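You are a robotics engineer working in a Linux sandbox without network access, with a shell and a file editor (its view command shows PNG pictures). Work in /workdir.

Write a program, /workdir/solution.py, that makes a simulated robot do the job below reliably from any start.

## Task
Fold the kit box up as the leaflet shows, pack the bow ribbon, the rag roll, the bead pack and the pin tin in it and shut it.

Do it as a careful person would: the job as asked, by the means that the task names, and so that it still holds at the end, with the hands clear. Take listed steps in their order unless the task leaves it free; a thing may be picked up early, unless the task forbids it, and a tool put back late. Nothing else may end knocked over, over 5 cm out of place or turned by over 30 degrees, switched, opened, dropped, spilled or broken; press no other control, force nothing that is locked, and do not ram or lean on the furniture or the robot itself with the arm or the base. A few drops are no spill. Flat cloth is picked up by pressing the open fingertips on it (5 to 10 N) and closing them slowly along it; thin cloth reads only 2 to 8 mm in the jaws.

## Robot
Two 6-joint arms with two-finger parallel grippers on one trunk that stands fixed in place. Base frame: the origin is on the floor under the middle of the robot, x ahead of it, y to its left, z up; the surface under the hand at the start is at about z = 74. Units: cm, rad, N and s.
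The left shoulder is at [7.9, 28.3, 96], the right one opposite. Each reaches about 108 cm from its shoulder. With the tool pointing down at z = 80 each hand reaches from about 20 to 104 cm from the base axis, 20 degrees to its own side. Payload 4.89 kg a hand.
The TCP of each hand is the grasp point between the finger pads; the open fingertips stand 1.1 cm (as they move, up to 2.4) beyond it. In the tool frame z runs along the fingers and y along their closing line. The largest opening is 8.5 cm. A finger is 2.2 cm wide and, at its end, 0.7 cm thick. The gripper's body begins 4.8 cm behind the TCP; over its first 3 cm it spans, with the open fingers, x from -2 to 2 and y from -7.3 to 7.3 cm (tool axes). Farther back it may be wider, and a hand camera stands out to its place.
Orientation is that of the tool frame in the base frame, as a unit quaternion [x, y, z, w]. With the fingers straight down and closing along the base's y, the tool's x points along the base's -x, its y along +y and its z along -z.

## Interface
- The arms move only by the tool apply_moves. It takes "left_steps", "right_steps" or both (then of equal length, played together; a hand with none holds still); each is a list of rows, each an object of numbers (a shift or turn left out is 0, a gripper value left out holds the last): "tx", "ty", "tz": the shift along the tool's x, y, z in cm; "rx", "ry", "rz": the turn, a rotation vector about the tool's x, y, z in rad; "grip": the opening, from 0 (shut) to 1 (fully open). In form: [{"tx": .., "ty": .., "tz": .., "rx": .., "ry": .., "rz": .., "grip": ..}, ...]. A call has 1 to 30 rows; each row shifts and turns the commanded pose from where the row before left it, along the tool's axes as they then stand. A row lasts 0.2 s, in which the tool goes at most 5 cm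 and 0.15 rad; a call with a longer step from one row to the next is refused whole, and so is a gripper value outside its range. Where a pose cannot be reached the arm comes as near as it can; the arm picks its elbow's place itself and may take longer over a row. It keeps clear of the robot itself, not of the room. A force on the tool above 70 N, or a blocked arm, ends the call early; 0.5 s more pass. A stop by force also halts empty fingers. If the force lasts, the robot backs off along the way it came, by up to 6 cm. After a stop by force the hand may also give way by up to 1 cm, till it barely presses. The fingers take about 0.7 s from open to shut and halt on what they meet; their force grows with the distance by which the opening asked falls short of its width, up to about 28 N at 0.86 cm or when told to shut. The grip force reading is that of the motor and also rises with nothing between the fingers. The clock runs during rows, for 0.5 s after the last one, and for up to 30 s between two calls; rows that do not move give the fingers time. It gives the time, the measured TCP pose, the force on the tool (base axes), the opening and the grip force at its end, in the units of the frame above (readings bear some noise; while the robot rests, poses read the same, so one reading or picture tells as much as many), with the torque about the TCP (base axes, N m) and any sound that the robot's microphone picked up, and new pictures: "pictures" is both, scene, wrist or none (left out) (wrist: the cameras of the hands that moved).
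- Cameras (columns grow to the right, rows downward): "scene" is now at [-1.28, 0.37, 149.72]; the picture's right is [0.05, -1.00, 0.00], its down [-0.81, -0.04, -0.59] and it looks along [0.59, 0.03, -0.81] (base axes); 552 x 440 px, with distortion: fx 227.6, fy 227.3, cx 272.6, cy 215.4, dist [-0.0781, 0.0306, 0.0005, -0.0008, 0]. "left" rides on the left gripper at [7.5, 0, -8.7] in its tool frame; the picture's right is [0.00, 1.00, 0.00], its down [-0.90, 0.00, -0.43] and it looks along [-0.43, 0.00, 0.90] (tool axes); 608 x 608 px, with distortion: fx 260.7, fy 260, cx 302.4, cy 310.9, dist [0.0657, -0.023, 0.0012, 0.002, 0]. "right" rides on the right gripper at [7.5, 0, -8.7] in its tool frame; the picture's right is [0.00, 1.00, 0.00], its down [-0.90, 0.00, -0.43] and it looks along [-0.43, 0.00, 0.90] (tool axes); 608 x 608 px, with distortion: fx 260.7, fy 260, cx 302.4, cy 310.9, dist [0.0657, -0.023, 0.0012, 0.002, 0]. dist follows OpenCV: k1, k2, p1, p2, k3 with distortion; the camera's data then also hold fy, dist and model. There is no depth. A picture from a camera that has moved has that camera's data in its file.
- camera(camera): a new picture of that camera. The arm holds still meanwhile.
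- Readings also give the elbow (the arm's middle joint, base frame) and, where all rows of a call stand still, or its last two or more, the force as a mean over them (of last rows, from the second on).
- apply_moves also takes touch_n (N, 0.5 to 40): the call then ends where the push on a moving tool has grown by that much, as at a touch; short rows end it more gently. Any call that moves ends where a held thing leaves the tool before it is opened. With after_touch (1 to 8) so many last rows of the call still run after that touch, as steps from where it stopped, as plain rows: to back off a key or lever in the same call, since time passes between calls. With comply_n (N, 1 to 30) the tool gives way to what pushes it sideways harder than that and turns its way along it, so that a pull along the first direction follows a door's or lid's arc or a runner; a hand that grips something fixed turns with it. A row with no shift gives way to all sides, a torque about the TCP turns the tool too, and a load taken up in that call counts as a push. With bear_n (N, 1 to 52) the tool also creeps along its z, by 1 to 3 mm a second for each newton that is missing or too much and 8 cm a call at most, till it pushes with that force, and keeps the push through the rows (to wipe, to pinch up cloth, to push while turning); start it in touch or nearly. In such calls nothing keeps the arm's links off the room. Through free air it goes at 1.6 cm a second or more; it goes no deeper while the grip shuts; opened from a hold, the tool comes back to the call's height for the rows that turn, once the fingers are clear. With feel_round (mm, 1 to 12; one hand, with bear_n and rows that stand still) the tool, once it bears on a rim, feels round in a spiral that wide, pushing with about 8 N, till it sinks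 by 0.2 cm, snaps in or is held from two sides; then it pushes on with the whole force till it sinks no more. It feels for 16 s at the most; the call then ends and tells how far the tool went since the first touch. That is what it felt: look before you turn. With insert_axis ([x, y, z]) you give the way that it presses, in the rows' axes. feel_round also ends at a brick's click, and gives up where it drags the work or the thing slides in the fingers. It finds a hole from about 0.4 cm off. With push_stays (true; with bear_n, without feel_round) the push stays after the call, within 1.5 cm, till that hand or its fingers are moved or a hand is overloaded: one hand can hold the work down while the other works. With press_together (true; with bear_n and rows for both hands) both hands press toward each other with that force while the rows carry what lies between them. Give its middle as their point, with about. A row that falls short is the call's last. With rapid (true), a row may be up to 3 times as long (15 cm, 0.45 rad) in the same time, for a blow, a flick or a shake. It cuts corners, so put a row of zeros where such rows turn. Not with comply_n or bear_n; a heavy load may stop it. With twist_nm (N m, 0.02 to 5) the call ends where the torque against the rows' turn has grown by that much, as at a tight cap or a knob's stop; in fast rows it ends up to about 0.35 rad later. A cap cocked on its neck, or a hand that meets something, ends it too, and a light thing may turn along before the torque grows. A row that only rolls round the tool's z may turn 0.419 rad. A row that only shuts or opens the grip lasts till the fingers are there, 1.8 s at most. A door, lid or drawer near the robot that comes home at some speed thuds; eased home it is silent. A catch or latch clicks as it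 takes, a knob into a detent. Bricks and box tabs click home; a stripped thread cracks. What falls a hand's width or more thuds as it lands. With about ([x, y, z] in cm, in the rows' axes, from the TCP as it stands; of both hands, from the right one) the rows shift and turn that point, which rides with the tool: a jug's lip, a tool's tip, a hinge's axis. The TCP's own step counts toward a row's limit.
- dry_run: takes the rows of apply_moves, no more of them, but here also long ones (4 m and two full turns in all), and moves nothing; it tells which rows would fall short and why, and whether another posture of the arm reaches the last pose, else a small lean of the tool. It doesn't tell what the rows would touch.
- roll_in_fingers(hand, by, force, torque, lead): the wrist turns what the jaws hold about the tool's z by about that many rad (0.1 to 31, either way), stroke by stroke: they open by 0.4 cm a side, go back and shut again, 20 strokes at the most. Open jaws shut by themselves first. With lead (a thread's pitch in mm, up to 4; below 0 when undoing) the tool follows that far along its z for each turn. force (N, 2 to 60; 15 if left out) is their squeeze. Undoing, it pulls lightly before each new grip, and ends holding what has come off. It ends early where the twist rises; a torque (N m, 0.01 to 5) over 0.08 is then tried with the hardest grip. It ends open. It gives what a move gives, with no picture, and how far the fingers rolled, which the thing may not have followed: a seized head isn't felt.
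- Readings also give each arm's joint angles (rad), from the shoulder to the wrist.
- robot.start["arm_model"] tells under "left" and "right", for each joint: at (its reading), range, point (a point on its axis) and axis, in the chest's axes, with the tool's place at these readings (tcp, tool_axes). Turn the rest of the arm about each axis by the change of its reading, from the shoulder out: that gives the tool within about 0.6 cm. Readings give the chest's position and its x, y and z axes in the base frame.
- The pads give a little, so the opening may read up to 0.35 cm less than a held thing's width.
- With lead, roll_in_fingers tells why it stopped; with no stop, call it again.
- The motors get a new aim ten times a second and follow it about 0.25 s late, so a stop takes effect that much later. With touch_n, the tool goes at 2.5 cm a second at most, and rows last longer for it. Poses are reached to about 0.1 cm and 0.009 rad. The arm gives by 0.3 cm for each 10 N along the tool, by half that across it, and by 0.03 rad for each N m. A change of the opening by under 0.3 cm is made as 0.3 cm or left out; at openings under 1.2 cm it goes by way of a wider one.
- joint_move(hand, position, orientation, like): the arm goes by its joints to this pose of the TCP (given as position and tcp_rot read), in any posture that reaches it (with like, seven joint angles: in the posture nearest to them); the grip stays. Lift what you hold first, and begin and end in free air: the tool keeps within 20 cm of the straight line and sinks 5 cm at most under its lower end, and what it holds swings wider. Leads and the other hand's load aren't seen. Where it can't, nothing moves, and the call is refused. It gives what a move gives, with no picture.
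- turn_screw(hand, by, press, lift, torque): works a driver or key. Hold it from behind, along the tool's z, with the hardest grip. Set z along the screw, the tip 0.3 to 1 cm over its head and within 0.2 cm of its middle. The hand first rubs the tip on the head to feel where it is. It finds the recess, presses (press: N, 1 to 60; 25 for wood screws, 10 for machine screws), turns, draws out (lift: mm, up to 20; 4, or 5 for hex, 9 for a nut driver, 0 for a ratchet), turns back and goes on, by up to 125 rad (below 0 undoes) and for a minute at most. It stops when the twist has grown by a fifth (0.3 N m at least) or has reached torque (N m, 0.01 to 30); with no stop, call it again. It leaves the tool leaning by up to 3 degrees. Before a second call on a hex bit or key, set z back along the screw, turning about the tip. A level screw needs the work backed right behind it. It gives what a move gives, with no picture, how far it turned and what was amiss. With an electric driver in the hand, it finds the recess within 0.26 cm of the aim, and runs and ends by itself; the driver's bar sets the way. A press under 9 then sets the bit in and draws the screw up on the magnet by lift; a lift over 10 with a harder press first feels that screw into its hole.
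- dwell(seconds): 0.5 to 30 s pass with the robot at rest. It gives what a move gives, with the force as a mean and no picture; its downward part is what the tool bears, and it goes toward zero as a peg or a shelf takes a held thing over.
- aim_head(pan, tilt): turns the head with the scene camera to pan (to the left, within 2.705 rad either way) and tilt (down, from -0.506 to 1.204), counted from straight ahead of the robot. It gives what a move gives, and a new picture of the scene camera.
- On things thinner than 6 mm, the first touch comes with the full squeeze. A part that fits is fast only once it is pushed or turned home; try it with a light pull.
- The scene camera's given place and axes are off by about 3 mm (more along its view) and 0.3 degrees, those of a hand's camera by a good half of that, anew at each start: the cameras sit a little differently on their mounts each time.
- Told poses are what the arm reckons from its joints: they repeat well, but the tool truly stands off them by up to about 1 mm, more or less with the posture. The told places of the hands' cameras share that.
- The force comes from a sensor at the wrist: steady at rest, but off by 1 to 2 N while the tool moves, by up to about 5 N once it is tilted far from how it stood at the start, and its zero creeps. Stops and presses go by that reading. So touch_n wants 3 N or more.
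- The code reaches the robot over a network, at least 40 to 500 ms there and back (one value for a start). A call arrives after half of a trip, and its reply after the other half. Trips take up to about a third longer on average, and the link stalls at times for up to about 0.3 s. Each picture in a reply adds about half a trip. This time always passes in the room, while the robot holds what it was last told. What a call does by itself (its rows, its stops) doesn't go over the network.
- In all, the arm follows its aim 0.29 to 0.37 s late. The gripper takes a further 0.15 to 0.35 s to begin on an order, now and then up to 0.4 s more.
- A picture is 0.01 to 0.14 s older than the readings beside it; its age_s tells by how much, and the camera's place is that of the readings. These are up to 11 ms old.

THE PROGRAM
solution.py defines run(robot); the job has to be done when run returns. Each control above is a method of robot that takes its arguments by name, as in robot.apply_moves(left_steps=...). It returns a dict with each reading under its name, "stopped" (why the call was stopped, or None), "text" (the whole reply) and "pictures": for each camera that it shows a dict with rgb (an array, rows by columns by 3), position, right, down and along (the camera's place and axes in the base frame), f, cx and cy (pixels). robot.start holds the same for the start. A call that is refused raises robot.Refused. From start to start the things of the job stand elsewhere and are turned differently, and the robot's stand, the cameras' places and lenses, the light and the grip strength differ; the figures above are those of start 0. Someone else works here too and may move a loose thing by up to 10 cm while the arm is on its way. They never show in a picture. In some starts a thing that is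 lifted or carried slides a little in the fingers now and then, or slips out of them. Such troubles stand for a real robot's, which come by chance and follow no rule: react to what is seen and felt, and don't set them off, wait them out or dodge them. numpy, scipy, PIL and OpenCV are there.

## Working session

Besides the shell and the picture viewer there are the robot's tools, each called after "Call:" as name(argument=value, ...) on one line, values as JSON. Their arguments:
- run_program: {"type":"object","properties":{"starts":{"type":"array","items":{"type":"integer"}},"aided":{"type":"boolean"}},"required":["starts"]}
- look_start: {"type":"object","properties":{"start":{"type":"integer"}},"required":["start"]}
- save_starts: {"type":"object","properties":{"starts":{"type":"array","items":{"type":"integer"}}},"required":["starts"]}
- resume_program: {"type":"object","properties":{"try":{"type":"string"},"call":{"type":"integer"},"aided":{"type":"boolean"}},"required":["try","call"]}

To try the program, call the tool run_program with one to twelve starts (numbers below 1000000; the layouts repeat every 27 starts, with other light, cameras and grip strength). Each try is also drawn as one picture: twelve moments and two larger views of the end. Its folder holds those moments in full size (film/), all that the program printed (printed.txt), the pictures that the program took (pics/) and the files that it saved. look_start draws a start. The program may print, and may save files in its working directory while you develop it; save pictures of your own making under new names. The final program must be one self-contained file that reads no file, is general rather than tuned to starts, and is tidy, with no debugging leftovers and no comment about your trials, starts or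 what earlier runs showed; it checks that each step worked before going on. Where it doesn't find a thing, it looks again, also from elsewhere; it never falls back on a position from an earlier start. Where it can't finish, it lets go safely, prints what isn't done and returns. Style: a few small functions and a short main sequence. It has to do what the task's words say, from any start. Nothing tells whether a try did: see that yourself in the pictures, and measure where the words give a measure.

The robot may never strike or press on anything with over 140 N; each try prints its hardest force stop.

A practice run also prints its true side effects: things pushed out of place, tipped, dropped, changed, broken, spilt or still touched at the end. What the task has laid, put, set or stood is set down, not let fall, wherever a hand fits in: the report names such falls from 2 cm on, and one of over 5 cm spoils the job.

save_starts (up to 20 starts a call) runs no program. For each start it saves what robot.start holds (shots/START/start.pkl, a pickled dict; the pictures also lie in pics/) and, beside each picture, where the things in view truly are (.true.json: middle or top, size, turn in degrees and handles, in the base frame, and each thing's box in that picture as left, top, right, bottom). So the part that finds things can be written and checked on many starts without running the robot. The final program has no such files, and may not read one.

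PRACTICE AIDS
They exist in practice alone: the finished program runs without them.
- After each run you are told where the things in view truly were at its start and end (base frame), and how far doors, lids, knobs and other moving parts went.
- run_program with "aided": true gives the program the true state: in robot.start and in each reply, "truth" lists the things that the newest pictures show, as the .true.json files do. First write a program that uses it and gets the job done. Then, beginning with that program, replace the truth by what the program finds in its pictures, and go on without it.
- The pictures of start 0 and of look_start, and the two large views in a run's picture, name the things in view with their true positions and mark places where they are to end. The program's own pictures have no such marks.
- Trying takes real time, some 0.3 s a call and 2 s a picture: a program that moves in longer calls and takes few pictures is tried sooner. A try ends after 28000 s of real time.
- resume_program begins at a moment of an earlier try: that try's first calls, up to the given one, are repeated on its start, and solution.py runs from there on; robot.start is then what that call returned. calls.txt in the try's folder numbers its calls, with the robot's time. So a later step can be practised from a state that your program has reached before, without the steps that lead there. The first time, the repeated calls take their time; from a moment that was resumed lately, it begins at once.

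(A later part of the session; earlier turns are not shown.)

```bash
cd /workdir && for s in 30 34 36 43 47; do echo "== $s"; cut -c1-200 runs/084_start$s/log.txt | grep -v "^\[[0-9]*\] fold_up" | sed -n '/tip_over/,$p' | grep -v "force.*shut_lid" | tail -46; done
```

```text
== 30
[879] tip_over right room 2.5 cost 0.0
[932]        fr=41 moved -0.1 -0.2 1.5 s 0.70 
[940] roll_in right room 2.5 cost 0.0
[1003]    ! right roll_in 1250 heard: click, click [-0.7  0.4 -0.6]
[1012]        fr=88 to=90 in=90 moved -0.2 0.1 -0.1 s 0.69 || rs:85/89 rfe:93/90
[1012] slide [ 0. -2. -6.]
[1036]         moved 0.0 -0.2 0.3 s 0.75 
[1036]    short by [ 0.1 -0.1] -0
[1066]        lw=10 moved 0.1 0.0 0.1 s 0.71 
[1092]        lw=20 moved -0.0 -0.0 -0.0 s 0.72 
[1118]        lw=27 moved 0.1 -0.1 -0.3 s 0.72 
[1151]        lw=76 moved -0.2 0.1 0.0 s 0.73 
[1180]        lw=94 moved 0.8 -0.4 -4.1 s 0.74 
[1180] slide [ 0. -2. 12.]
[1215]         moved 0.4 -0.3 -0.4 s 0.77 
[1215]    short by [0.5 0.1] 0
[1247]        rw=14 moved -0.2 0.0 0.2 s 0.77 
[1272]        rw=22 moved -0.3 -0.1 0.9 s 0.75 
[1295]        rw=27 moved -0.4 -0.2 0.8 s 0.77 
[1334]        rw=78 moved -0.0 -0.1 0.5 s 0.74 
[1369]        rw=96 moved -0.1 0.0 0.1 s 0.76 
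[1399]        fl=12 moved 0.0 -0.1 -0.0 s 0.75 
[1421]        fl=21 moved -0.0 -0.0 -0.1 s 0.75 
[1444]        fl=28 moved -0.0 -0.4 -0.1 s 0.75 
[1473]        fl=70 moved 0.0 -0.1 0.0 s 0.73 
[1493] tip_over right room 2.5 cost 0.0
[1544]        ba=35 moved 0.0 0.1 0.5 s 0.74 
[1558]    goods seek rib, rol, pac, tin
[1568]    goods carry rol, rib
[1584] transfer left 5.4 gap 5.4 high -0.2 [-0.5 -0.3  4.2]
[1587]    goods carry rib*
[1592]    goods carry pac, tin, rol
[1608]    ! left transfer 1458 stopped in row 1 (left hand): the force on the tool changed by as much as was asked; the commanded pose now lies on the row's line, as far along as the tool got [1.2 0.6
[1608] transfer left 5.2 gap 5.2 high 0.0 [-0.3 -1.3  1.5]
[1611]    goods carry rib*, rol*
[1616]    goods carry tin, pac
[1626]    ! left transfer 1456 stopped in row 9 (left hand): the held thing left the tool; the commanded pose is now the measured one [1.2 0.3 0.2]
[1626] transfer left 4.4 gap 2.9 high 8.2 [-0.6 -1.1  0.2]
[1628]    goods carry tin, pac
[1636]    goods carry tin, pac
[1654] transfer left 4.4 gap 4.3 high -0.2 [-0.4 -0.8  1.7]
[1657]    goods carry rol*, pac*
[1657] END fr=90 to=90 in=90 ba=35 fl=71 ls=90 lw=94 lfe=90 lbe=92 rs=90 rw=96 rfe=90 rbe=92 cpu 46
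== 34
[915]        fr=13 moved -0.2 -0.4 1.2 s 0.69 || rfe:93/76
[918] tip_over right room 2.5 cost 0.0
[974]        fr=41 moved -0.3 0.1 0.8 s 0.70 || rfe:91/84
[984] roll_in right room 2.5 cost 0.0
[1042]    ! right roll_in 1250 heard: click, click [-0.7 -0.2 -0.5]
[1051]        fr=89 to=93 in=95 moved -0.1 -0.2 -0.3 s 0.60 || to:93/90 in:95/90 ls:80/89
[1051] slide [ 0.  0. -6.]
[1077]         moved -0.3 -0.1 0.1 s 0.77 
[1077]    short by [-0.3  0. ] -0
[1106]        lw=-1 moved -0.6 0.2 0.9 s 0.78 
[1130]        lw=0 moved -0.8 0.1 0.7 s 0.76 
[1152]        lw=1 moved -0.5 0.2 0.7 s 0.74 
[1180]        lw=-3 moved -0.7 0.1 0.5 s 0.78 
[1208]        lw=1 moved -0.6 0.3 0.3 s 0.78 
[1235]        lw=-2 moved -0.7 0.1 0.4 s 0.77 
[1262]        lw=1 moved -0.5 0.2 0.5 s 0.79 
[1290]        lw=0 moved -0.6 0.1 0.7 s 0.79 
[1290] slide [ 4.  2. -6.]
[1321]         moved -0.0 -0.0 0.3 s 0.77 
[1321]    short by [-0. -0.] -0
[1355]        lw=11 moved -0.1 -0.1 0.2 s 0.78 
[1380]        lw=20 moved 0.1 0.0 -0.2 s 0.77 
[1406]        lw=27 moved 0.1 0.0 -0.3 s 0.78 
[1439]        lw=78 moved 0.1 -0.0 0.3 s 0.77 
[1467]        lw=94 moved 0.4 -0.1 -2.0 s 0.80 
[1501]        rw=12 moved -0.2 -0.0 0.1 s 0.80 
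[1528]        rw=21 moved -0.5 -0.1 0.7 s 0.80 
[1554]        rw=27 moved -0.1 -0.0 0.4 s 0.78 
[1588]        rw=78 moved -0.0 -0.1 0.1 s 0.77 
[1617]        rw=94 moved -0.4 -0.2 2.2 s 0.77 
[1647]        fl=-1 moved -0.2 1.4 -0.2 s 0.74 
[1671]        fl=1 moved -0.2 1.2 -0.1 s 0.74 
[1696]        fl=-0 moved -0.0 1.1 -0.1 s 0.74 
[1720]        fl=-1 moved -0.1 1.2 -0.1 s 0.75 
[1738]    ! right travel 613 the right wrist leant on something, up to 37 N | hardest press of base, trunk or arm so far: 37 N [ 0.5 -0.1  0.2]
[1742]    ! right travel 613 the right wrist leant on something, up to 37 N | hardest press of base, trunk or arm so far: 37 N [-0.4 -0.   0. ]
[1742]        fl=3 moved -0.0 1.3 -0.0 s 0.75 
[1746]    ! right travel 613 hardest press of base, trunk or arm so far: 37 N [-0.6 -1.   0.5]
[1749]    ! right lift_edge 1044 hardest press of base, trunk or arm so far: 37 N [ 2.3 -2.8 22.6]
[1756]    ! right lift_edge 1045 hardest press of base, trunk or arm so far: 37 N [ 0.9 -0.3 15.6]
[1758]    ! right lift_edge 1046 hardest press of base, trunk or arm so far: 37 N [ 0.3 -0.3 -0.4]
[1761]    ! right travel 613 the right wrist leant on something, up to 54 N | hardest press of base, trunk or arm so far: 37 N | stopped in row 10 (right hand): the arm was blocked; the commanded pose
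[1761] END fr=90 to=90 in=90 fl=12 ls=90 lw=93 lfe=90 lbe=94 rs=90 rw=94 rfe=90 rbe=95 cpu 40
[1764]    ! right stand_clear 1511 the right wrist leant on something, up to 25 N | hardest press of base, trunk or arm so far: 37 N | stopped in row 8 (right hand): the arm was blocked; the commanded
[1766]    ! left stand_clear 1515 hardest press of base, trunk or arm so far: 37 N [ 0.8 -1.2  0.5]
[1773]    ! right stand_clear 1515 hardest press of base, trunk or arm so far: 37 N [-0.1  0.1  0.1]
== 36
[994]        lw=12 moved 0.2 -0.0 -0.5 s 0.72 
[1018]        lw=21 moved 0.1 -0.0 -0.4 s 0.72 
[1042]        lw=27 moved 0.3 -0.1 -0.4 s 0.71 
[1072]        lw=77 moved 0.1 0.0 0.0 s 0.71 
[1098]        lw=93 moved 0.4 -0.2 -2.4 s 0.74 
[1129]        rw=13 moved -0.1 -0.1 0.3 s 0.74 
[1158]        rw=21 moved -0.8 -0.2 1.0 s 0.75 
[1186]        rw=27 moved -0.4 -0.1 0.4 s 0.75 
[1220]        rw=77 moved 0.1 -0.1 0.1 s 0.73 
[1249]        rw=93 moved -0.4 -0.2 2.0 s 0.73 
[1279]        fl=12 moved 0.0 -0.3 -0.2 s 0.69 
[1302]        fl=21 moved -0.0 -0.3 -0.1 s 0.69 
[1326]        fl=29 moved 0.0 -0.3 -0.0 s 0.69 
[1354]        fl=68 moved -0.0 -0.1 -0.0 s 0.69 
[1365] tip_over right room 2.5 cost 0.0
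[1417]        ba=30 moved 0.3 0.2 0.9 s 0.62 ||  OFF [ 0.2 -0.1  0.8]
[1431]    goods seek rib, rol, pac, tin
[1448]    goods carry rib
[1468]    ! right transfer 1458 stopped in row 1 (right hand): the force on the tool changed by as much as was asked; the commanded pose now lies on the row's line, as far along as the tool got [-1.  
[1468] transfer right 5.4 gap 5.3 high 0.1 [1.1 1.3 1.6]
[1471]    goods carry rib*
[1478]    goods carry pac, rol
[1496]    ! right transfer 1458 stopped in row 1 (right hand): the force on the tool changed by as much as was asked; the commanded pose now lies on the row's line, as far along as the tool got [-0.5 
[1496] transfer right 5.2 gap 5.2 high 0.1 [0.5 0.5 0.7]
[1499]    goods carry rib*, rol*
[1504]    goods carry tin, pac
[1518]    ! right transfer 1458 stopped in row 1 (right hand): the force on the tool changed by as much as was asked; the commanded pose now lies on the row's line, as far along as the tool got [-0.6 
[1518] transfer right 4.4 gap 4.3 high 0.1 [0.6 0.5 0.7]
[1521]    goods carry rib*, rol*, pac*
[1534]    goods carry tin
[1550]    ! right transfer 1458 stopped in row 1 (right hand): the force on the tool changed by as much as was asked; the commanded pose now lies on the row's line, as far along as the tool got [ 0.6 
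[1550] transfer right 5.0 gap 5.0 high -0.1 [-0.6  0.4  0.7]
[1552]    goods carry rol*, pac*, tin*
[1564]         moved 0.1 0.1 -0.4 s 0.71 
[1568]    goods seek rib*, rol*, pac*, tin*
[1577] raise_lid right room 2.5 cost 0.5
[1600]        ba=38 li=21 fl=71 moved 0.2 -0.1 0.8 s 0.74 
[1600] slide [ 0. -2.  6.]
[1629]         moved 0.1 0.0 0.1 s 0.73 
[1629]    short by [0.1 0. ] -0
[1645] shut_lid left room 1.5 cost 0.0
[1653]        NO FIT moved 0.0 0.0 0.0 s 0.20 0.37 || ba:90/29 li:58/45 fl:71/88 OFF [-0.  13.5  0.2]
[1725]        NO FIT moved 0.0 0.0 0.0 s 0.33 0.50 || ba:88/19 fl:89/71 OFF [-0.5 13.1  3.5]
[1740]        NO FIT moved 0.0 0.0 0.0 s 0.35 0.40 || ba:88/19 fl:89/71 OFF [-0.5 13.1  3.5]
[1763]        NO FIT moved 0.0 0.0 0.0 s 0.33 0.39 || ba:88/19 fl:89/71 OFF [-0.5 13.1  3.5]
[1763] END fr=90 to=90 in=90 ba=88 li=91 fl=89 ls=90 lw=94 lfe=90 lbe=93 rs=90 rw=93 rfe=90 rbe=92 cpu 114
== 43
[1195]        lw=92 moved 1.1 -0.7 -6.0 s 0.73 
[1230]        rw=12 moved -0.3 -0.0 0.5 s 0.77 
[1262]        rw=21 moved -0.5 -0.1 0.9 s 0.76 
[1293]        rw=29 moved -0.2 -0.1 0.4 s 0.75 
[1331]        rw=79 moved -0.2 0.0 -0.3 s 0.74 
[1366]        rw=97 moved -0.4 -0.2 2.0 s 0.75 
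[1398]        fl=13 moved 0.0 -0.8 -0.1 s 0.71 
[1425]        fl=23 moved -0.1 -1.1 -0.1 s 0.71 
[1458]        fl=71 moved -0.2 0.0 -0.2 s 0.71 
[1470] tip_over right room 2.5 cost 0.0
[1524]        ba=31 moved -0.0 -0.0 0.0 s 0.69 
[1538]    goods seek rib, rol, pac, tin err [-1.1  0.3]
[1554]    goods carry rol err [-9.6  0.4] jump 9.5, rib
[1574]    ! right transfer 1458 stopped in row 1 (right hand): the force on the tool changed by as much as was asked; the commanded pose now lies on the row's line, as far along as the tool got [-0.  
[1574] transfer right 5.4 gap 5.4 high 0.0 [0.6 1.6 0. ]
[1576]    goods carry rib*
[1590]    goods carry rol err [ 0.4 -0.6]
[1596]    goods carry pac, tin, rol
[1616]    ! right transfer 1458 stopped in row 1 (right hand): the force on the tool changed by as much as was asked; the commanded pose now lies on the row's line, as far along as the tool got [-0.2 
[1616] transfer right 5.2 gap 5.2 high -0.0 [ 0.6  1.  -0.4]
[1618]    goods carry rib*, rol*
[1625]    goods carry tin, pac
[1641]    ! right transfer 1458 stopped in row 1 (right hand): the force on the tool changed by as much as was asked; the commanded pose now lies on the row's line, as far along as the tool got [-0.7 
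[1641] transfer right 4.4 gap 4.3 high 0.1 [ 1.   0.8 -0.4]
[1644]    goods carry rib*, pac*
[1649]    goods carry tin
[1669]    ! right transfer 1458 stopped in row 1 (right hand): the force on the tool changed by as much as was asked; the commanded pose now lies on the row's line, as far along as the tool got [-0.7 
[1669] transfer right 5.0 gap 5.0 high -0.0 [ 0.9  0.3 -0.1]
[1672]    goods carry rib*, rol*, pac*, tin*
[1683]         moved -0.0 0.0 -0.1 s 0.74 
[1688]    goods seek rib*, rol*, pac*, tin*
[1694] raise_lid right room 2.5 cost 0.5
[1718]        ba=30 li=30 fl=74 moved 0.1 0.1 1.0 s 0.59 || ba:30/38 li:30/18
[1718] slide [ 4. -6. 12.]
[1754]         moved -0.1 0.0 -0.1 s 0.71 || ba:30/37 li:30/18
[1754]    short by [-0.1  0. ] 0
[1772] shut_lid left room 1.5 cost 0.0
[1781]        NO FIT moved 0.0 0.0 0.0 s 0.25 0.39 || ba:90/23 li:58/94 lw:91/103 lbe:93/137 rw:95/105 rbe:90/131 OFF [0.1 7.6 0.1]
[1859]        ba=15 li=48 fl=78 moved -0.2 -7.6 -0.3 s 0.37 0.78 ||  OFF [-0.3 -3.4 -4.9]
[1879] shut_lid left room 1.9 cost 0.0
[1888]        NO FIT moved 0.0 0.0 0.0 s 0.23 0.39 || ba:90/35 li:58/78 OFF [ 0.9  8.6 -7.6]
[1969]        ba=14 li=50 fl=84 moved 0.2 -8.6 7.4 s 0.36 0.79 
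[1993] shut_lid left room 1.9 cost 0.0
[2002]        NO FIT moved 0.0 0.0 0.0 s 0.23 0.35 || ba:90/34 li:58/78 OFF [ 0.6  8.6 -5.8]
[2083]        ba=15 li=50 fl=86 moved 0.2 -8.6 5.6 s 0.35 0.80 
[2083] END fr=90 to=90 in=90 ba=15 li=50 fl=86 ls=90 lw=93 lfe=90 lbe=94 rs=90 rw=95 rfe=90 rbe=92 cpu 95
== 47
[816] tip_over right room 1.7 cost 0.3
[871]        fr=48 moved 0.1 -0.2 -0.5 s 0.72 
[881] roll_in right room 2.5 cost 0.0
[938]    ! right roll_in 1250 heard: click, click [-1.6 -1.   0.1]
[948]        fr=89 to=90 in=89 moved -0.1 -0.0 -0.0 s 0.60 || ls:84/89 lfe:94/90 rs:85/89 rfe:94/90
[977]        lw=12 moved 0.5 -0.1 -0.1 s 0.75 
[1001]        lw=20 moved 0.4 -0.2 -0.7 s 0.74 
[1026]        lw=28 moved 0.3 -0.1 -0.8 s 0.75 
[1058]        lw=77 moved 0.1 0.1 0.0 s 0.76 
[1086]        lw=93 moved 0.3 -0.1 -1.5 s 0.79 
[1115]        rw=12 moved -0.4 -0.1 0.5 s 0.79 
[1142]        rw=20 moved -0.2 -0.1 0.5 s 0.78 
[1168]        rw=27 moved -0.2 -0.1 0.4 s 0.77 
[1202]        rw=77 moved 0.0 -0.1 0.1 s 0.75 
[1231]        rw=93 moved -0.3 -0.1 1.8 s 0.77 
[1256]        fl=14 moved -0.0 -0.1 -0.2 s 0.73 
[1278]        fl=22 moved 0.0 -0.2 0.0 s 0.74 
[1308]        fl=68 moved -0.2 0.0 -0.2 s 0.73 
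[1319] tip_over right room 2.5 cost 0.0
[1372]        ba=30 moved 0.1 0.1 -0.0 s 0.70 
[1387]    goods seek rib, rol, pac, tin
[1408]    goods carry rol err [-6.6 -4.1] jump 7.4, rib
[1424]    ! right transfer 1458 stopped in row 1 (right hand): the force on the tool changed by as much as was asked; the commanded pose now lies on the row's line, as far along as the tool got [-1.1 
[1424] transfer right 5.4 gap 5.4 high 0.0 [1.1 0.2 1. ]
[1426]    goods carry rib*
[1437]    goods carry 
[1441]    goods seek pac, rol
[1450]    goods carry pac, rol
[1467] transfer right 5.2 gap 5.2 high -0.2 [1.1 0.5 0.5]
[1470]    goods carry rib*, rol*
[1476]    goods carry tin, pac
[1493]    ! right transfer 1458 stopped in row 1 (right hand): the force on the tool changed by as much as was asked; the commanded pose now lies on the row's line, as far along as the tool got [-1.6 
[1493] transfer right 4.4 gap 4.3 high 0.4 [1.6 0.2 1. ]
[1496]    goods carry rib*, pac*
[1508]    goods carry tin
[1526]    ! right transfer 1458 stopped in row 1 (right hand): the force on the tool changed by as much as was asked; the commanded pose now lies on the row's line, as far along as the tool got [ 0.1 
[1526] transfer right 5.0 gap 5.0 high -0.0 [-0.1 -0.1 -0.8]
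[1528]    goods carry rib*, rol*, pac*, tin*
[1539]         moved 0.0 0.0 0.2 s 0.79 
[1544]    goods seek rib*, rol*, pac*, tin*
[1549] raise_lid right room 2.5 cost 0.4
[1588]        ba=96 li=83 moved 0.3 -0.3 0.8 s 0.69 || ba:96/36 li:83/17
[1588] slide [ 0. -2.  0.]
[1631]         moved 0.1 0.2 0.6 s 0.69 || ba:95/36 li:84/17
[1631]    short by [0.1 0.2] -1
[1631] END fr=90 to=90 in=90 ba=95 li=84 fl=68 ls=90 lw=93 lfe=90 lbe=90 rs=90 rw=92 rfe=90 rbe=92 cpu 88
```

```bash
cd /workdir && cut -c1-150 runs/084_start34/log.txt | head -34; grep -h -B1 -E "^\[[0-9]+\] +(ls|rs|lw|rw|fl)=-?[0-4] " runs/08[014]_start*/log.txt | grep -v "^--" | cut -c1-70 | paste - - | awk '{$1=""; print}' | head -50
```

```text
[60]         moved 0.3 -0.6 -0.5 s 0.78 
[67] fold_up right room 1.9 cost 1.6
[89]        ls=3 moved -0.6 0.1 -0.6 s 0.80 
[93] fold_up right room 1.9 cost 1.6
[118]        ls=9 moved 0.0 0.1 0.1 s 0.79 
[122] fold_up right room 1.9 cost 1.6
[144]        ls=12 moved 0.7 0.2 1.2 s 0.78 
[148] fold_up right room 1.9 cost 1.6
[170]        ls=15 moved 0.8 0.2 1.4 s 0.78 
[174] fold_up right room 1.9 cost 1.6
[198]        ls=18 moved 0.8 0.2 1.1 s 0.77 
[202] fold_up right room 1.6 cost 1.1
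[223]        ls=20 moved 0.0 0.1 -0.4 s 0.76 
[228] fold_up right room 1.5 cost 1.1
[286]        ls=86 lfe=-11 lbe=-11 moved -0.1 0.1 0.2 s 0.77 
[286] slide [-4.  0. -6.]
[314]         moved -0.0 0.0 0.2 s 0.75 
[314]    short by [-0.  0.] -0
[322] fold_up right room 1.9 cost 1.1
[346]        rs=4 moved -0.2 0.0 -0.1 s 0.79 
[351] fold_up right room 2.0 cost 1.1
[377]        rs=10 moved -0.6 0.2 -0.4 s 0.79 
[382] fold_up right room 2.4 cost 1.1
[408]        rs=13 moved -1.0 0.3 -1.1 s 0.78 
[412] fold_up right room 2.4 cost 1.1
[437]        rs=16 moved -1.2 0.3 -1.3 s 0.77 
[442] fold_up right room 2.4 cost 1.1
[466]        rs=20 rfe=-1 moved -1.3 0.4 -1.2 s 0.79 
[476] fold_up right room 2.2 cost 0.8
[537]        rs=87 rfe=-9 rbe=-10 moved -0.1 -0.0 0.1 s 0.76 
[554] fold_ear right room 0.9 cost 1.0
[596]        lfe=94 moved 0.1 -0.0 0.1 s 0.76 
[596] slide [ -4.   0. -12.]
[632]         moved -0.2 0.1 0.5 s 0.74 
 fold_up left room 2.4 cost 0.8 [87] ls=2 moved -0.6 0.0 -0.2
 fold_up right room 0.4 cost 1.6 [841] lw=4 moved -0.2 0.1 0.9
 fold_up right room 0.5 cost 1.6 [864] lw=4 moved -0.3 0.0 0.7
 fold_up right room 1.9 cost 1.6 [88] ls=3 moved -1.1 -0.0 -1.2
 fold_up right room 1.7 cost 1.1 [318] rs=4 moved 0.3 -0.0 0.4
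 fold_up right room 2.3 cost 0.0 [1161] lw=3 moved -0.6 0.1 0.5
 fold_up right room 2.5 cost 0.0 [1446] fl=0 moved -0.1 1.2 -0.0
 fold_up right room 2.5 cost 0.0 [1467] fl=0 moved -0.0 1.3 -0.2
 fold_up right room 2.5 cost 0.0 [1487] fl=0 moved -0.1 1.3 -0.1
 fold_up right room 2.5 cost 0.0 [1507] fl=0 moved -0.0 1.2 0.0
 fold_up right room 2.5 cost 0.0 [1527] fl=0 moved -0.0 1.2 -0.1
 fold_up right room 2.5 cost 0.0 [1548] fl=0 moved 0.0 1.3 -0.1
 fold_up right room 2.0 cost 0.3 [222] rs=0 moved 1.0 0.0 0.3
 fold_up right room 1.3 cost 0.0 [83] ls=0 moved -0.9 -0.0 -0.4
 fold_up right room 0.8 cost 0.3 [104] ls=0 moved -0.7 -0.1 -0.5
 ls=-3 rs=-2 moved 0.2 -0.2 -2.0 s 0.77 [66] fold_up right room 2.1 cost 0.0
 ls=3 moved -0.9 0.1 -0.1 s 0.73 [67] fold_up right room 1.9 cost 1.6
 ls=3 moved -0.6 0.1 -0.6 s 0.80 [322] fold_up right room 1.9 cost 1.1
 rs=4 moved -0.2 0.0 -0.1 s 0.79 [1086] fold_up right room 1.9 cost 0.0
 lw=-1 moved -0.6 0.2 0.9 s 0.78 [1110] fold_up right room 1.7 cost 0.0
 lw=0 moved -0.8 0.1 0.7 s 0.76 [1134] fold_up right room 1.3 cost 0.0
 lw=1 moved -0.5 0.2 0.7 s 0.74 [1156] fold_up right room 0.9 cost 0.0
 lw=-3 moved -0.7 0.1 0.5 s 0.78 [1185] fold_up right room 1.5 cost 0.8
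 lw=1 moved -0.6 0.3 0.3 s 0.78 [1212] fold_up right room 0.9 cost 0.0
 lw=-2 moved -0.7 0.1 0.4 s 0.77 [1240] fold_up right room 0.9 cost 0.0
 lw=1 moved -0.5 0.2 0.5 s 0.79 [1267] fold_up right room 0.3 cost 0.0
 lw=0 moved -0.6 0.1 0.7 s 0.79 [1628] fold_up right room 2.5 cost 0.0
 fl=-1 moved -0.2 1.4 -0.2 s 0.74 [1651] fold_up right room 2.5 cost 0.0
 fl=1 moved -0.2 1.2 -0.1 s 0.74 [1675] fold_up right room 2.5 cost 0.0
 fl=-0 moved -0.0 1.1 -0.1 s 0.74 [1700] fold_up right room 2.5 cost 0.0
 fl=-1 moved -0.1 1.2 -0.1 s 0.75 [1742] ! right travel 613 the right wrist leant on something, up to
 fl=3 moved -0.0 1.3 -0.0 s 0.75 [342] fold_up right room 0.4 cost 1.9
 ls=-1 moved -1.2 0.2 -1.0 s 0.76 [69] fold_up right room 1.2 cost 0.0
 ls=1 moved -1.0 -0.0 -0.4 s 0.75 [94] fold_up right room 0.8 cost 0.3
 ls=2 moved -0.9 -0.1 -0.6 s 0.75 [117] fold_up right room 0.4 cost 0.3
 ls=3 moved -1.0 -0.0 -0.7 s 0.75 [219] fold_up right room 0.9 cost 0.0
 ls=-1 moved -1.0 -0.1 -0.3 s 0.81 [245] fold_up right room 0.9 cost 0.0
 ls=3 lfe=4 lbe=3 moved 0.0 0.0 0.0 s 0.78 || ls:3/9 lfe:4 [108] fold_up left room 0.2 cost 1.9
 rs=-0 moved 0.9 -0.2 0.3 s 0.77
```

```bash
cd /workdir && cat old/* 2>/dev/null | grep -n "def stroke" | head; grep -n -A16 "^def stroke" runs/081_start34/solution.py 2>/dev/null | head -30; ls runs/081_start34 | head; sed -n 1,60p runs/084_start46/calls.txt | cut -c1-200 | sed -n 22,40p
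```

```text
728:def stroke(site, length, start, push=1.1, squeeze=0.6):
729-    """One finger pins the card, the other sticks to a low panel's edge and lifts it as the hand tilts."""
730-    inset, height = 7.9 - length * cos(start), max(length * sin(start), 0.2)
731-    poses = [astride(site, (-inset, 0.3), -2, 8.5)]
732-    for tilt in np.r_[-2, -2, np.arange(-2, 20, 1.5)]:
733-        tip = np.array([-inset, 0.3 + 0.7 * sin(max(tilt, 0))])
734-        foot = tip + height * np.array([-sin(tilt), cos(tilt)]) - [0, 0.15]
735-        along = foot @ [cos(tilt), sin(tilt)]
736-        gap = np.sqrt(along ** 2 + length ** 2 - foot @ foot) - along
737-        poses.append(astride(site, tip + [squeeze / 2 + push * sin(tilt), -push], tilt, gap - squeeze))
738-    return poses
739-
740-
741-def scoop(site, length, start, lead=0.4, sink=0.5):
742-    """Pinch a panel between its edge and its inner face, so that it stands up in the jaws."""
743-    height = min(length * sin(start) - 0.3, 2.4)
744-
calls.txt
film
film.png
log.txt
pics
printed.txt
record.pkl
solution.py
22 68.8 s apply_moves
23 68.9 s camera
24 71.9 s apply_moves
25 77.9 s apply_moves
26 79.6 s apply_moves
27 81.7 s apply_moves
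28 85.5 s apply_moves
29 85.6 s camera
30 89.0 s apply_moves
31 89.1 s camera
32 93.6 s apply_moves
33 93.8 s camera
34 96.8 s apply_moves
35 103.4 s apply_moves
36 105.5 s apply_moves
37 109.0 s apply_moves
38 109.2 s camera
39 112.6 s apply_moves
40 112.7 s camera
```

```bash
cd /workdir && ls && wc -l src/*.py && cat mk.sh && cat src/a_geom.py
```

```text
avg.npy
devutil.py
ed.py
exp.py
layouts.pkl
m1.png
m2.png
mk.sh
mock.py
mock1.txt
mock2.txt
mont.py
o0.txt
o1.txt
o2.txt
old
p.sh
pics
rec.py
runs
shots
show_truth.py
solution.py
src
start0
stuck.pkl
t10.py
t11.py
t12.py
t13.py
t14.py
t15.py
t16.py
t17.py
t18.py
t19.py
t7.py
t8.py
t9.py
  283 src/a_geom.py
  183 src/b_see.py
  188 src/c_rig.py
  159 src/d_fit.py
  157 src/d_look.py
   53 src/dev.py
  393 src/e_fold.py
  137 src/f_pack.py
   32 src/g_main.py
  104 src/z_dev.py
 1689 total
cd /workdir && (cat src/[a-g]_*.py; echo "MODE = '${1:-real}'"; cat src/z_dev.py; cat exp.py) > solution.py && python3 -c "import solution" ; rm -rf __pycache__
"""Fold the kit box, pack the four goods and shut the lid.

Card springs back, so each panel is bent past its place.  After every move the box is measured
again, by fitting a hinged model of it to the edges in the hands' pictures.  Units: cm, degrees, N.
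"""
import itertools
import re
from collections import namedtuple

import cv2
import numpy as np
from scipy import ndimage
from scipy.linalg import block_diag
from scipy.spatial import ConvexHull, cKDTree
from scipy.spatial.distance import cdist
from scipy.spatial.transform import Rotation

X, Y, Z = np.eye(3)
TABLE = 74.0
NOTHING = np.zeros((1, 3)) - 99
SIDE = {'left': 1, 'right': -1}
OTHER = {'left': 'right', 'right': 'left'}


class Failed(Exception):
    """A step cannot be done."""


# ---------------------------------------------------------------- geometry
# A place is (origin, yaw).  A pose is (point between the fingertips, tool axes, opening).

def sin(a):
    return np.sin(np.radians(a))


def cos(a):
    return np.cos(np.radians(a))


def norm(v):
    return np.linalg.norm(v, axis=-1)


def unit(v):
    return v / np.maximum(norm(v), 1e-9)[..., None]


def rot(axis, angle):
    x, y, z = axis
    k = np.array([[0, -z, y], [z, 0, -x], [-y, x, 0]])
    return np.eye(3) + sin(angle) * k + (1 - cos(angle)) * k @ k


def heading(angle):
    return cos(angle) * X + sin(angle) * Y


def placed(points, place):
    return points @ rot(Z, place[1]).T + place[0]


def unplaced(points, place):
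    return (points - place[0]) @ rot(Z, place[1])


def inverse(place):
    return unplaced(np.zeros(3), place), -place[1]


def carried(poses, R, t):
    return [(R @ tip + t, R @ axes, gap) for tip, axes, gap in poses]


def posed(poses, place):
    return carried(poses, rot(Z, place[1]), place[0])


def upright(x):
    """Tool axes with the fingers down and the camera toward x."""
    return np.column_stack([x, (x[1], -x[0], 0), -Z])


def tip_length(gap):
    """How far the fingertips stand beyond the TCP."""
    return 0.96 * np.sqrt(5.715 ** 2 - (gap / 2 - 0.49) ** 2) - 3.042


def shifted(pose, by):
    return pose[0] + by, pose[1], pose[2]


def raised(pose, by):
    return shifted(pose, by * Z)


def backed(pose, by):
    return shifted(pose, -by * pose[1][:, 2])


def gaping(pose, gap):
    return pose[0], pose[1], gap


def turned(pose, point, axis, angle):
    R = rot(axis, angle)
    return point + R @ (pose[0] - point), R @ pose[1], pose[2]


def stack(poses):
    return tuple(np.array(part, float) for part in zip(*poses))


def between(keys, n):
    """n even steps from each key to the next, without the first key."""
    keys = np.array(keys, float)
    return [state for a, b in zip(keys, keys[1:]) for state in np.linspace(a, b, n + 1)[1:]]


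def rectangle(x0, x1, y0, y1, z=0.0):
    return np.array([[x0, y0, z], [x1, y0, z], [x1, y1, z], [x0, y1, z]], float)


def trace(outline, step):
    """Points along a closed outline, with its direction at each."""
    points, ways = [], []
    for a, b in zip(outline, np.roll(outline, -1, 0)):
        n = max(1, round(norm(b - a) / step))
        points += [a + (b - a) * (i + 0.5) / n for i in range(n)]
        ways += [unit(b - a)] * n
    return np.array(points), np.array(ways)


def sheet(outline, step=0.8):
    """Points all over a convex outline."""
    middle, rim = outline.mean(0), np.r_[outline, trace(outline, step)[0]]
    return np.concatenate([middle + k * (rim - middle) for k in (1, 0.75, 0.5, 0.25)])


def depth_inside(outline, points):
    """How far points lie within a convex outline, seen from above."""
    sides = ConvexHull(outline[:, :2]).equations
    return -(points[..., :2] @ sides[:, :2].T + sides[:, 2]).max(-1)


# ---------------------------------------------------------------- the arms

# Spheres of the hand: x, y, z in the tool's axes, radius, and how y follows the opening.
FINGER = [(0, 0.3, 1.3, 0.8, 0.5), (0, 0.5, -0.3, 1.0, 0.5), (0, 1.3, -2.6, 1.5, 0.47),
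          (0, 3.2, -4.6, 1.6, 0.33), (0, 5.0, -6.5, 1.6, 0.14), (0, 2.2, -9.0, 2.5, 0.25)]
HAND = np.array([(x, s * y, z, r, s * k) for x, y, z, r, k in FINGER for s in (1, -1)]
                + [(0, 0, -6.8, 2.4, 0), (8.5, 0, -10.2, 2.2, 0), (5.3, 0, -11.7, 1.4, 0), (-3.8, 0, -10.4, 2.4, 0)]
                + [(0, 0, z, 4.1, 0) for z in (-13, -16.5, -20, -24, -28)])
RADII = np.r_[HAND[:, 3], 4.3, 5.0, 4.3, 4.3, 4.3, 5.0, [4.6] * 8, [6.2] * 9]
TIPS, WRIST, UPPER_ARM = slice(0, 4), slice(0, 23), slice(38, None)
STAND = np.array([(16, y, z) for y in range(-58, 59, 2) for z in (72, 76, 80)]
                 + [(-8, 0, z) + r * heading(a) for a in range(0, 360, 30)
                    for z, r in [(z, 5) for z in range(84, 140, 4)] + [(142, 10), (148, 10)]], float)


def shoulder(hand):
    return np.array([6.0, 42.0 * SIDE[hand], 96.0])


def wrist_axes(hand, tip, z, gap):
    """Wrist centre, normal of the arm's plane and axis of the fifth joint."""
    w = tip - (24.2 + tip_length(gap))[:, None] * z
    v = w - shoulder(hand)
    a = np.arctan2(v[:, 1], v[:, 0]) + np.arcsin(np.clip(13.4 * SIDE[hand] / norm(v[:, :2]), -1, 1))
    n = np.column_stack([-np.sin(a), np.cos(a), 0 * a])
    return w, n, unit(np.cross(z, n))


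def wrist_roll(hand, tip, R, gap):
    e = wrist_axes(hand, tip, R[:, :, 2], gap)[2]
    return np.arctan2((e * R[:, :, 1]).sum(1), -(e * R[:, :, 0]).sum(1))


def arm_spheres(hand, poses):
    """Sphere centres from the fingertips to the shoulder, and the room left in the joints."""
    tip, R, gap = stack(poses)
    z, home = R[:, :, 2], shoulder(hand)
    local = np.repeat(HAND[None, :, :3], len(tip), 0)
    local[:, :, 1] += gap[:, None] * HAND[:, 4]
    local[:, :, 2] -= np.where(HAND[:, 2] > -5, 2.4, tip_length(gap)[:, None])
    w, n, e = wrist_axes(hand, tip, z, gap)
    inward = -SIDE[hand] * n
    wrist = w - 10 * e - 12.7 * inward
    v = wrist - 0.7 * inward - home
    far = norm(v)
    along = np.clip((far ** 2 + 42.5 ** 2 - 39.2 ** 2) / (2 * far), -42.5, 42.5)
    elbow = home + unit(v) * along[:, None] + np.cross(unit(v), n) * np.sqrt(42.5 ** 2 - along ** 2)[:, None]
    links = [w - 6.5 * e, w - 13 * e] + [wrist + k * inward for k in (10, 5.5, 1, -3)]
    links += [wrist + (elbow - wrist) * t for t in np.linspace(0.12, 0.88, 8)]
    links += [elbow, elbow + 7 * inward] + [elbow + (home - elbow) * t + 13.8 * inward for t in np.linspace(0, 1, 6)]
    centres = np.concatenate([tip[:, None] + local @ R.transpose(0, 2, 1), np.stack(links + [home + 0 * w], 1)], 1)
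    own = norm(centres[:, WRIST, None] - centres[:, None, UPPER_ARM]) - RADII[WRIST, None] - RADII[UPPER_ARM]
    return centres, np.min([81.0 - far, far - 17, norm((w - home)[:, :2]) - 20, own.min((1, 2)) - 1,
                            20 * (2.98 - np.abs(wrist_roll(hand, tip, R, gap))), 20 * (0.9 - np.abs((z * n).sum(1)))], 0)


def apart(a, b):
    """For each pose of one arm, its least distance from all poses of the other."""
    gaps = cdist(a.reshape(-1, 3), b.reshape(-1, 3)) - np.tile(RADII, len(a))[:, None] - np.tile(RADII, len(b))
    return gaps.reshape(len(a), -1).min(1)


def blend(hand, a, b):
    """Poses after a up to b, swinging round the shoulder and rolling the wrist the way that its joint allows."""
    tip, R, gap = stack([a, b])
    roll, v = wrist_roll(hand, tip, R, gap), tip - shoulder(hand)
    swing = np.degrees(np.arctan2(v[:, 1], v[:, 0]))
    ends = [np.r_[s, f, p @ rot(Z, s), axes[:, 2] @ rot(Z, s)] for s, f, p, axes in zip(swing, roll, v, R)]
    turn = abs(roll[1] - roll[0]) + np.radians(abs(swing[1] - swing[0])) + norm(R[1, :, 2] - R[0, :, 2])
    states = np.array(between(ends, 1 + int(max(norm(tip[1] - tip[0]) / 3, turn / 0.12))))
    tips, z = (np.array([rot(Z, s[0]) @ s[k:k + 3] for s in states]) for k in (2, 5))
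    tips, z, gaps = tips + shoulder(hand), unit(z), np.full(len(z), gap[1])
    back = -wrist_axes(hand, tips, z, gaps)[2]
    x = np.cos(states[:, 1:2]) * back + np.sin(states[:, 1:2]) * np.cross(z, back)
    return list(zip(tips, np.stack([x, np.cross(z, x), z], 2), gaps))[:-1] + [b]


# ---------------------------------------------------------------- the box
# Box frame: z up from the table, y toward the lid, the origin under the middle of the base.

Panel = namedtuple('Panel', 'parent crease way outline')


def box_panels():
    """Each panel of the flat blank, with a point on its crease and the way that leads from it."""
    def strip(half, y0, y1):
        return [(-half, y0), (-half, y1), (half, y1), (half, y0)]
    panels = {'base': (None, (0, 0), Y, strip(10.15, -9.16, 9.16)),
              'front': ('base', (0, -9.16), -Y, strip(10.3, -9.16, -14.46)),
              'top': ('front', (0, -14.46), -Y, strip(9.85, -14.46, -15.14)),
              'inner': ('top', (0, -15.14), -Y, [(-9.85, -15.14), (-9.6, -20.3), (9.6, -20.3), (9.85, -15.14)]),
              'back': ('base', (0, 9.16), Y, strip(10.15, 9.16, 14.45)),
              'lid': ('back', (0, 14.45), Y, strip(9.7, 14.45, 31.75)),
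              'flap': ('lid', (0, 31.75), Y, [(-9.3, 31.75), (-8.05, 36.25), (8.05, 36.25), (9.3, 31.75)])}
    wing = [(9.7, 14.9), (11.45, 15.85), (12.9, 17.55), (14.2, 20.1), (14.2, 29.35), (9.7, 31.15)]
    ear = [(10.45, 8.82), (10.45, 14.8), (14.3, 14.8), (15.3, 12.85), (15.3, 8.82)]
    side = [(10.15, -8.82), (15.5, -8.82), (15.5, 8.82), (10.15, 8.82)]
    for name, s in (('left', -1), ('right', 1)):
        panels[name + ' side'] = ('base', (10.15 * s, 0), s * X, np.multiply(side, (s, 1)))
        panels[name + ' wing'] = ('lid', (9.7 * s, 24.5), s * X, np.multiply(wing, (s, 1)))
        for end, t in (('front', -1), ('back', 1)):
            panels[f'{name} {end} ear'] = (name + ' side', (12.9 * s, 8.82 * t), t * Y, np.multiply(ear, (s, t)))
    return {name: Panel(parent, np.r_[crease, 0.15], way, np.c_[outline, np.full(len(outline), 0.15)])
            for name, (parent, crease, way, outline) in panels.items()}


PANELS = box_panels()
SHEETS = {name: sheet(panel.outline) for name, panel in PANELS.items()}
SIDES, WINGS = ('left side', 'right side'), ('left wing', 'right wing')
EARS = ('left front ear', 'right front ear', 'left back ear', 'right back ear')
ROLL, LID = ('front', 'top', 'inner'), ('back', 'lid', 'flap') + WINGS


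def family(name):
    """A panel and all that hang on it."""
    return [name] + [n for child, panel in PANELS.items() if panel.parent == name for n in family(child)]


def folded(name, angles):
    """Turn and shift that take a panel from the flat blank to its place in the box frame."""
    parent, crease, way, _ = PANELS[name]
    if parent is None:
        return np.eye(3), np.zeros(3)
    R, t = folded(parent, angles)
    turn = rot((way[1], -way[0], 0), angles[name])
    return R @ turn, R @ (crease - turn @ crease) + t


def on_panel(name, angles, points):
    R, t = folded(name, angles)
    return points @ R.T + t


def locked(angles):
    return abs(angles['front'] - 90) < 5 and sum(angles[name] for name in ROLL) > 260


def card_points(angles, names=PANELS):
    return np.concatenate([on_panel(name, angles, SHEETS[name]) for name in names])
```

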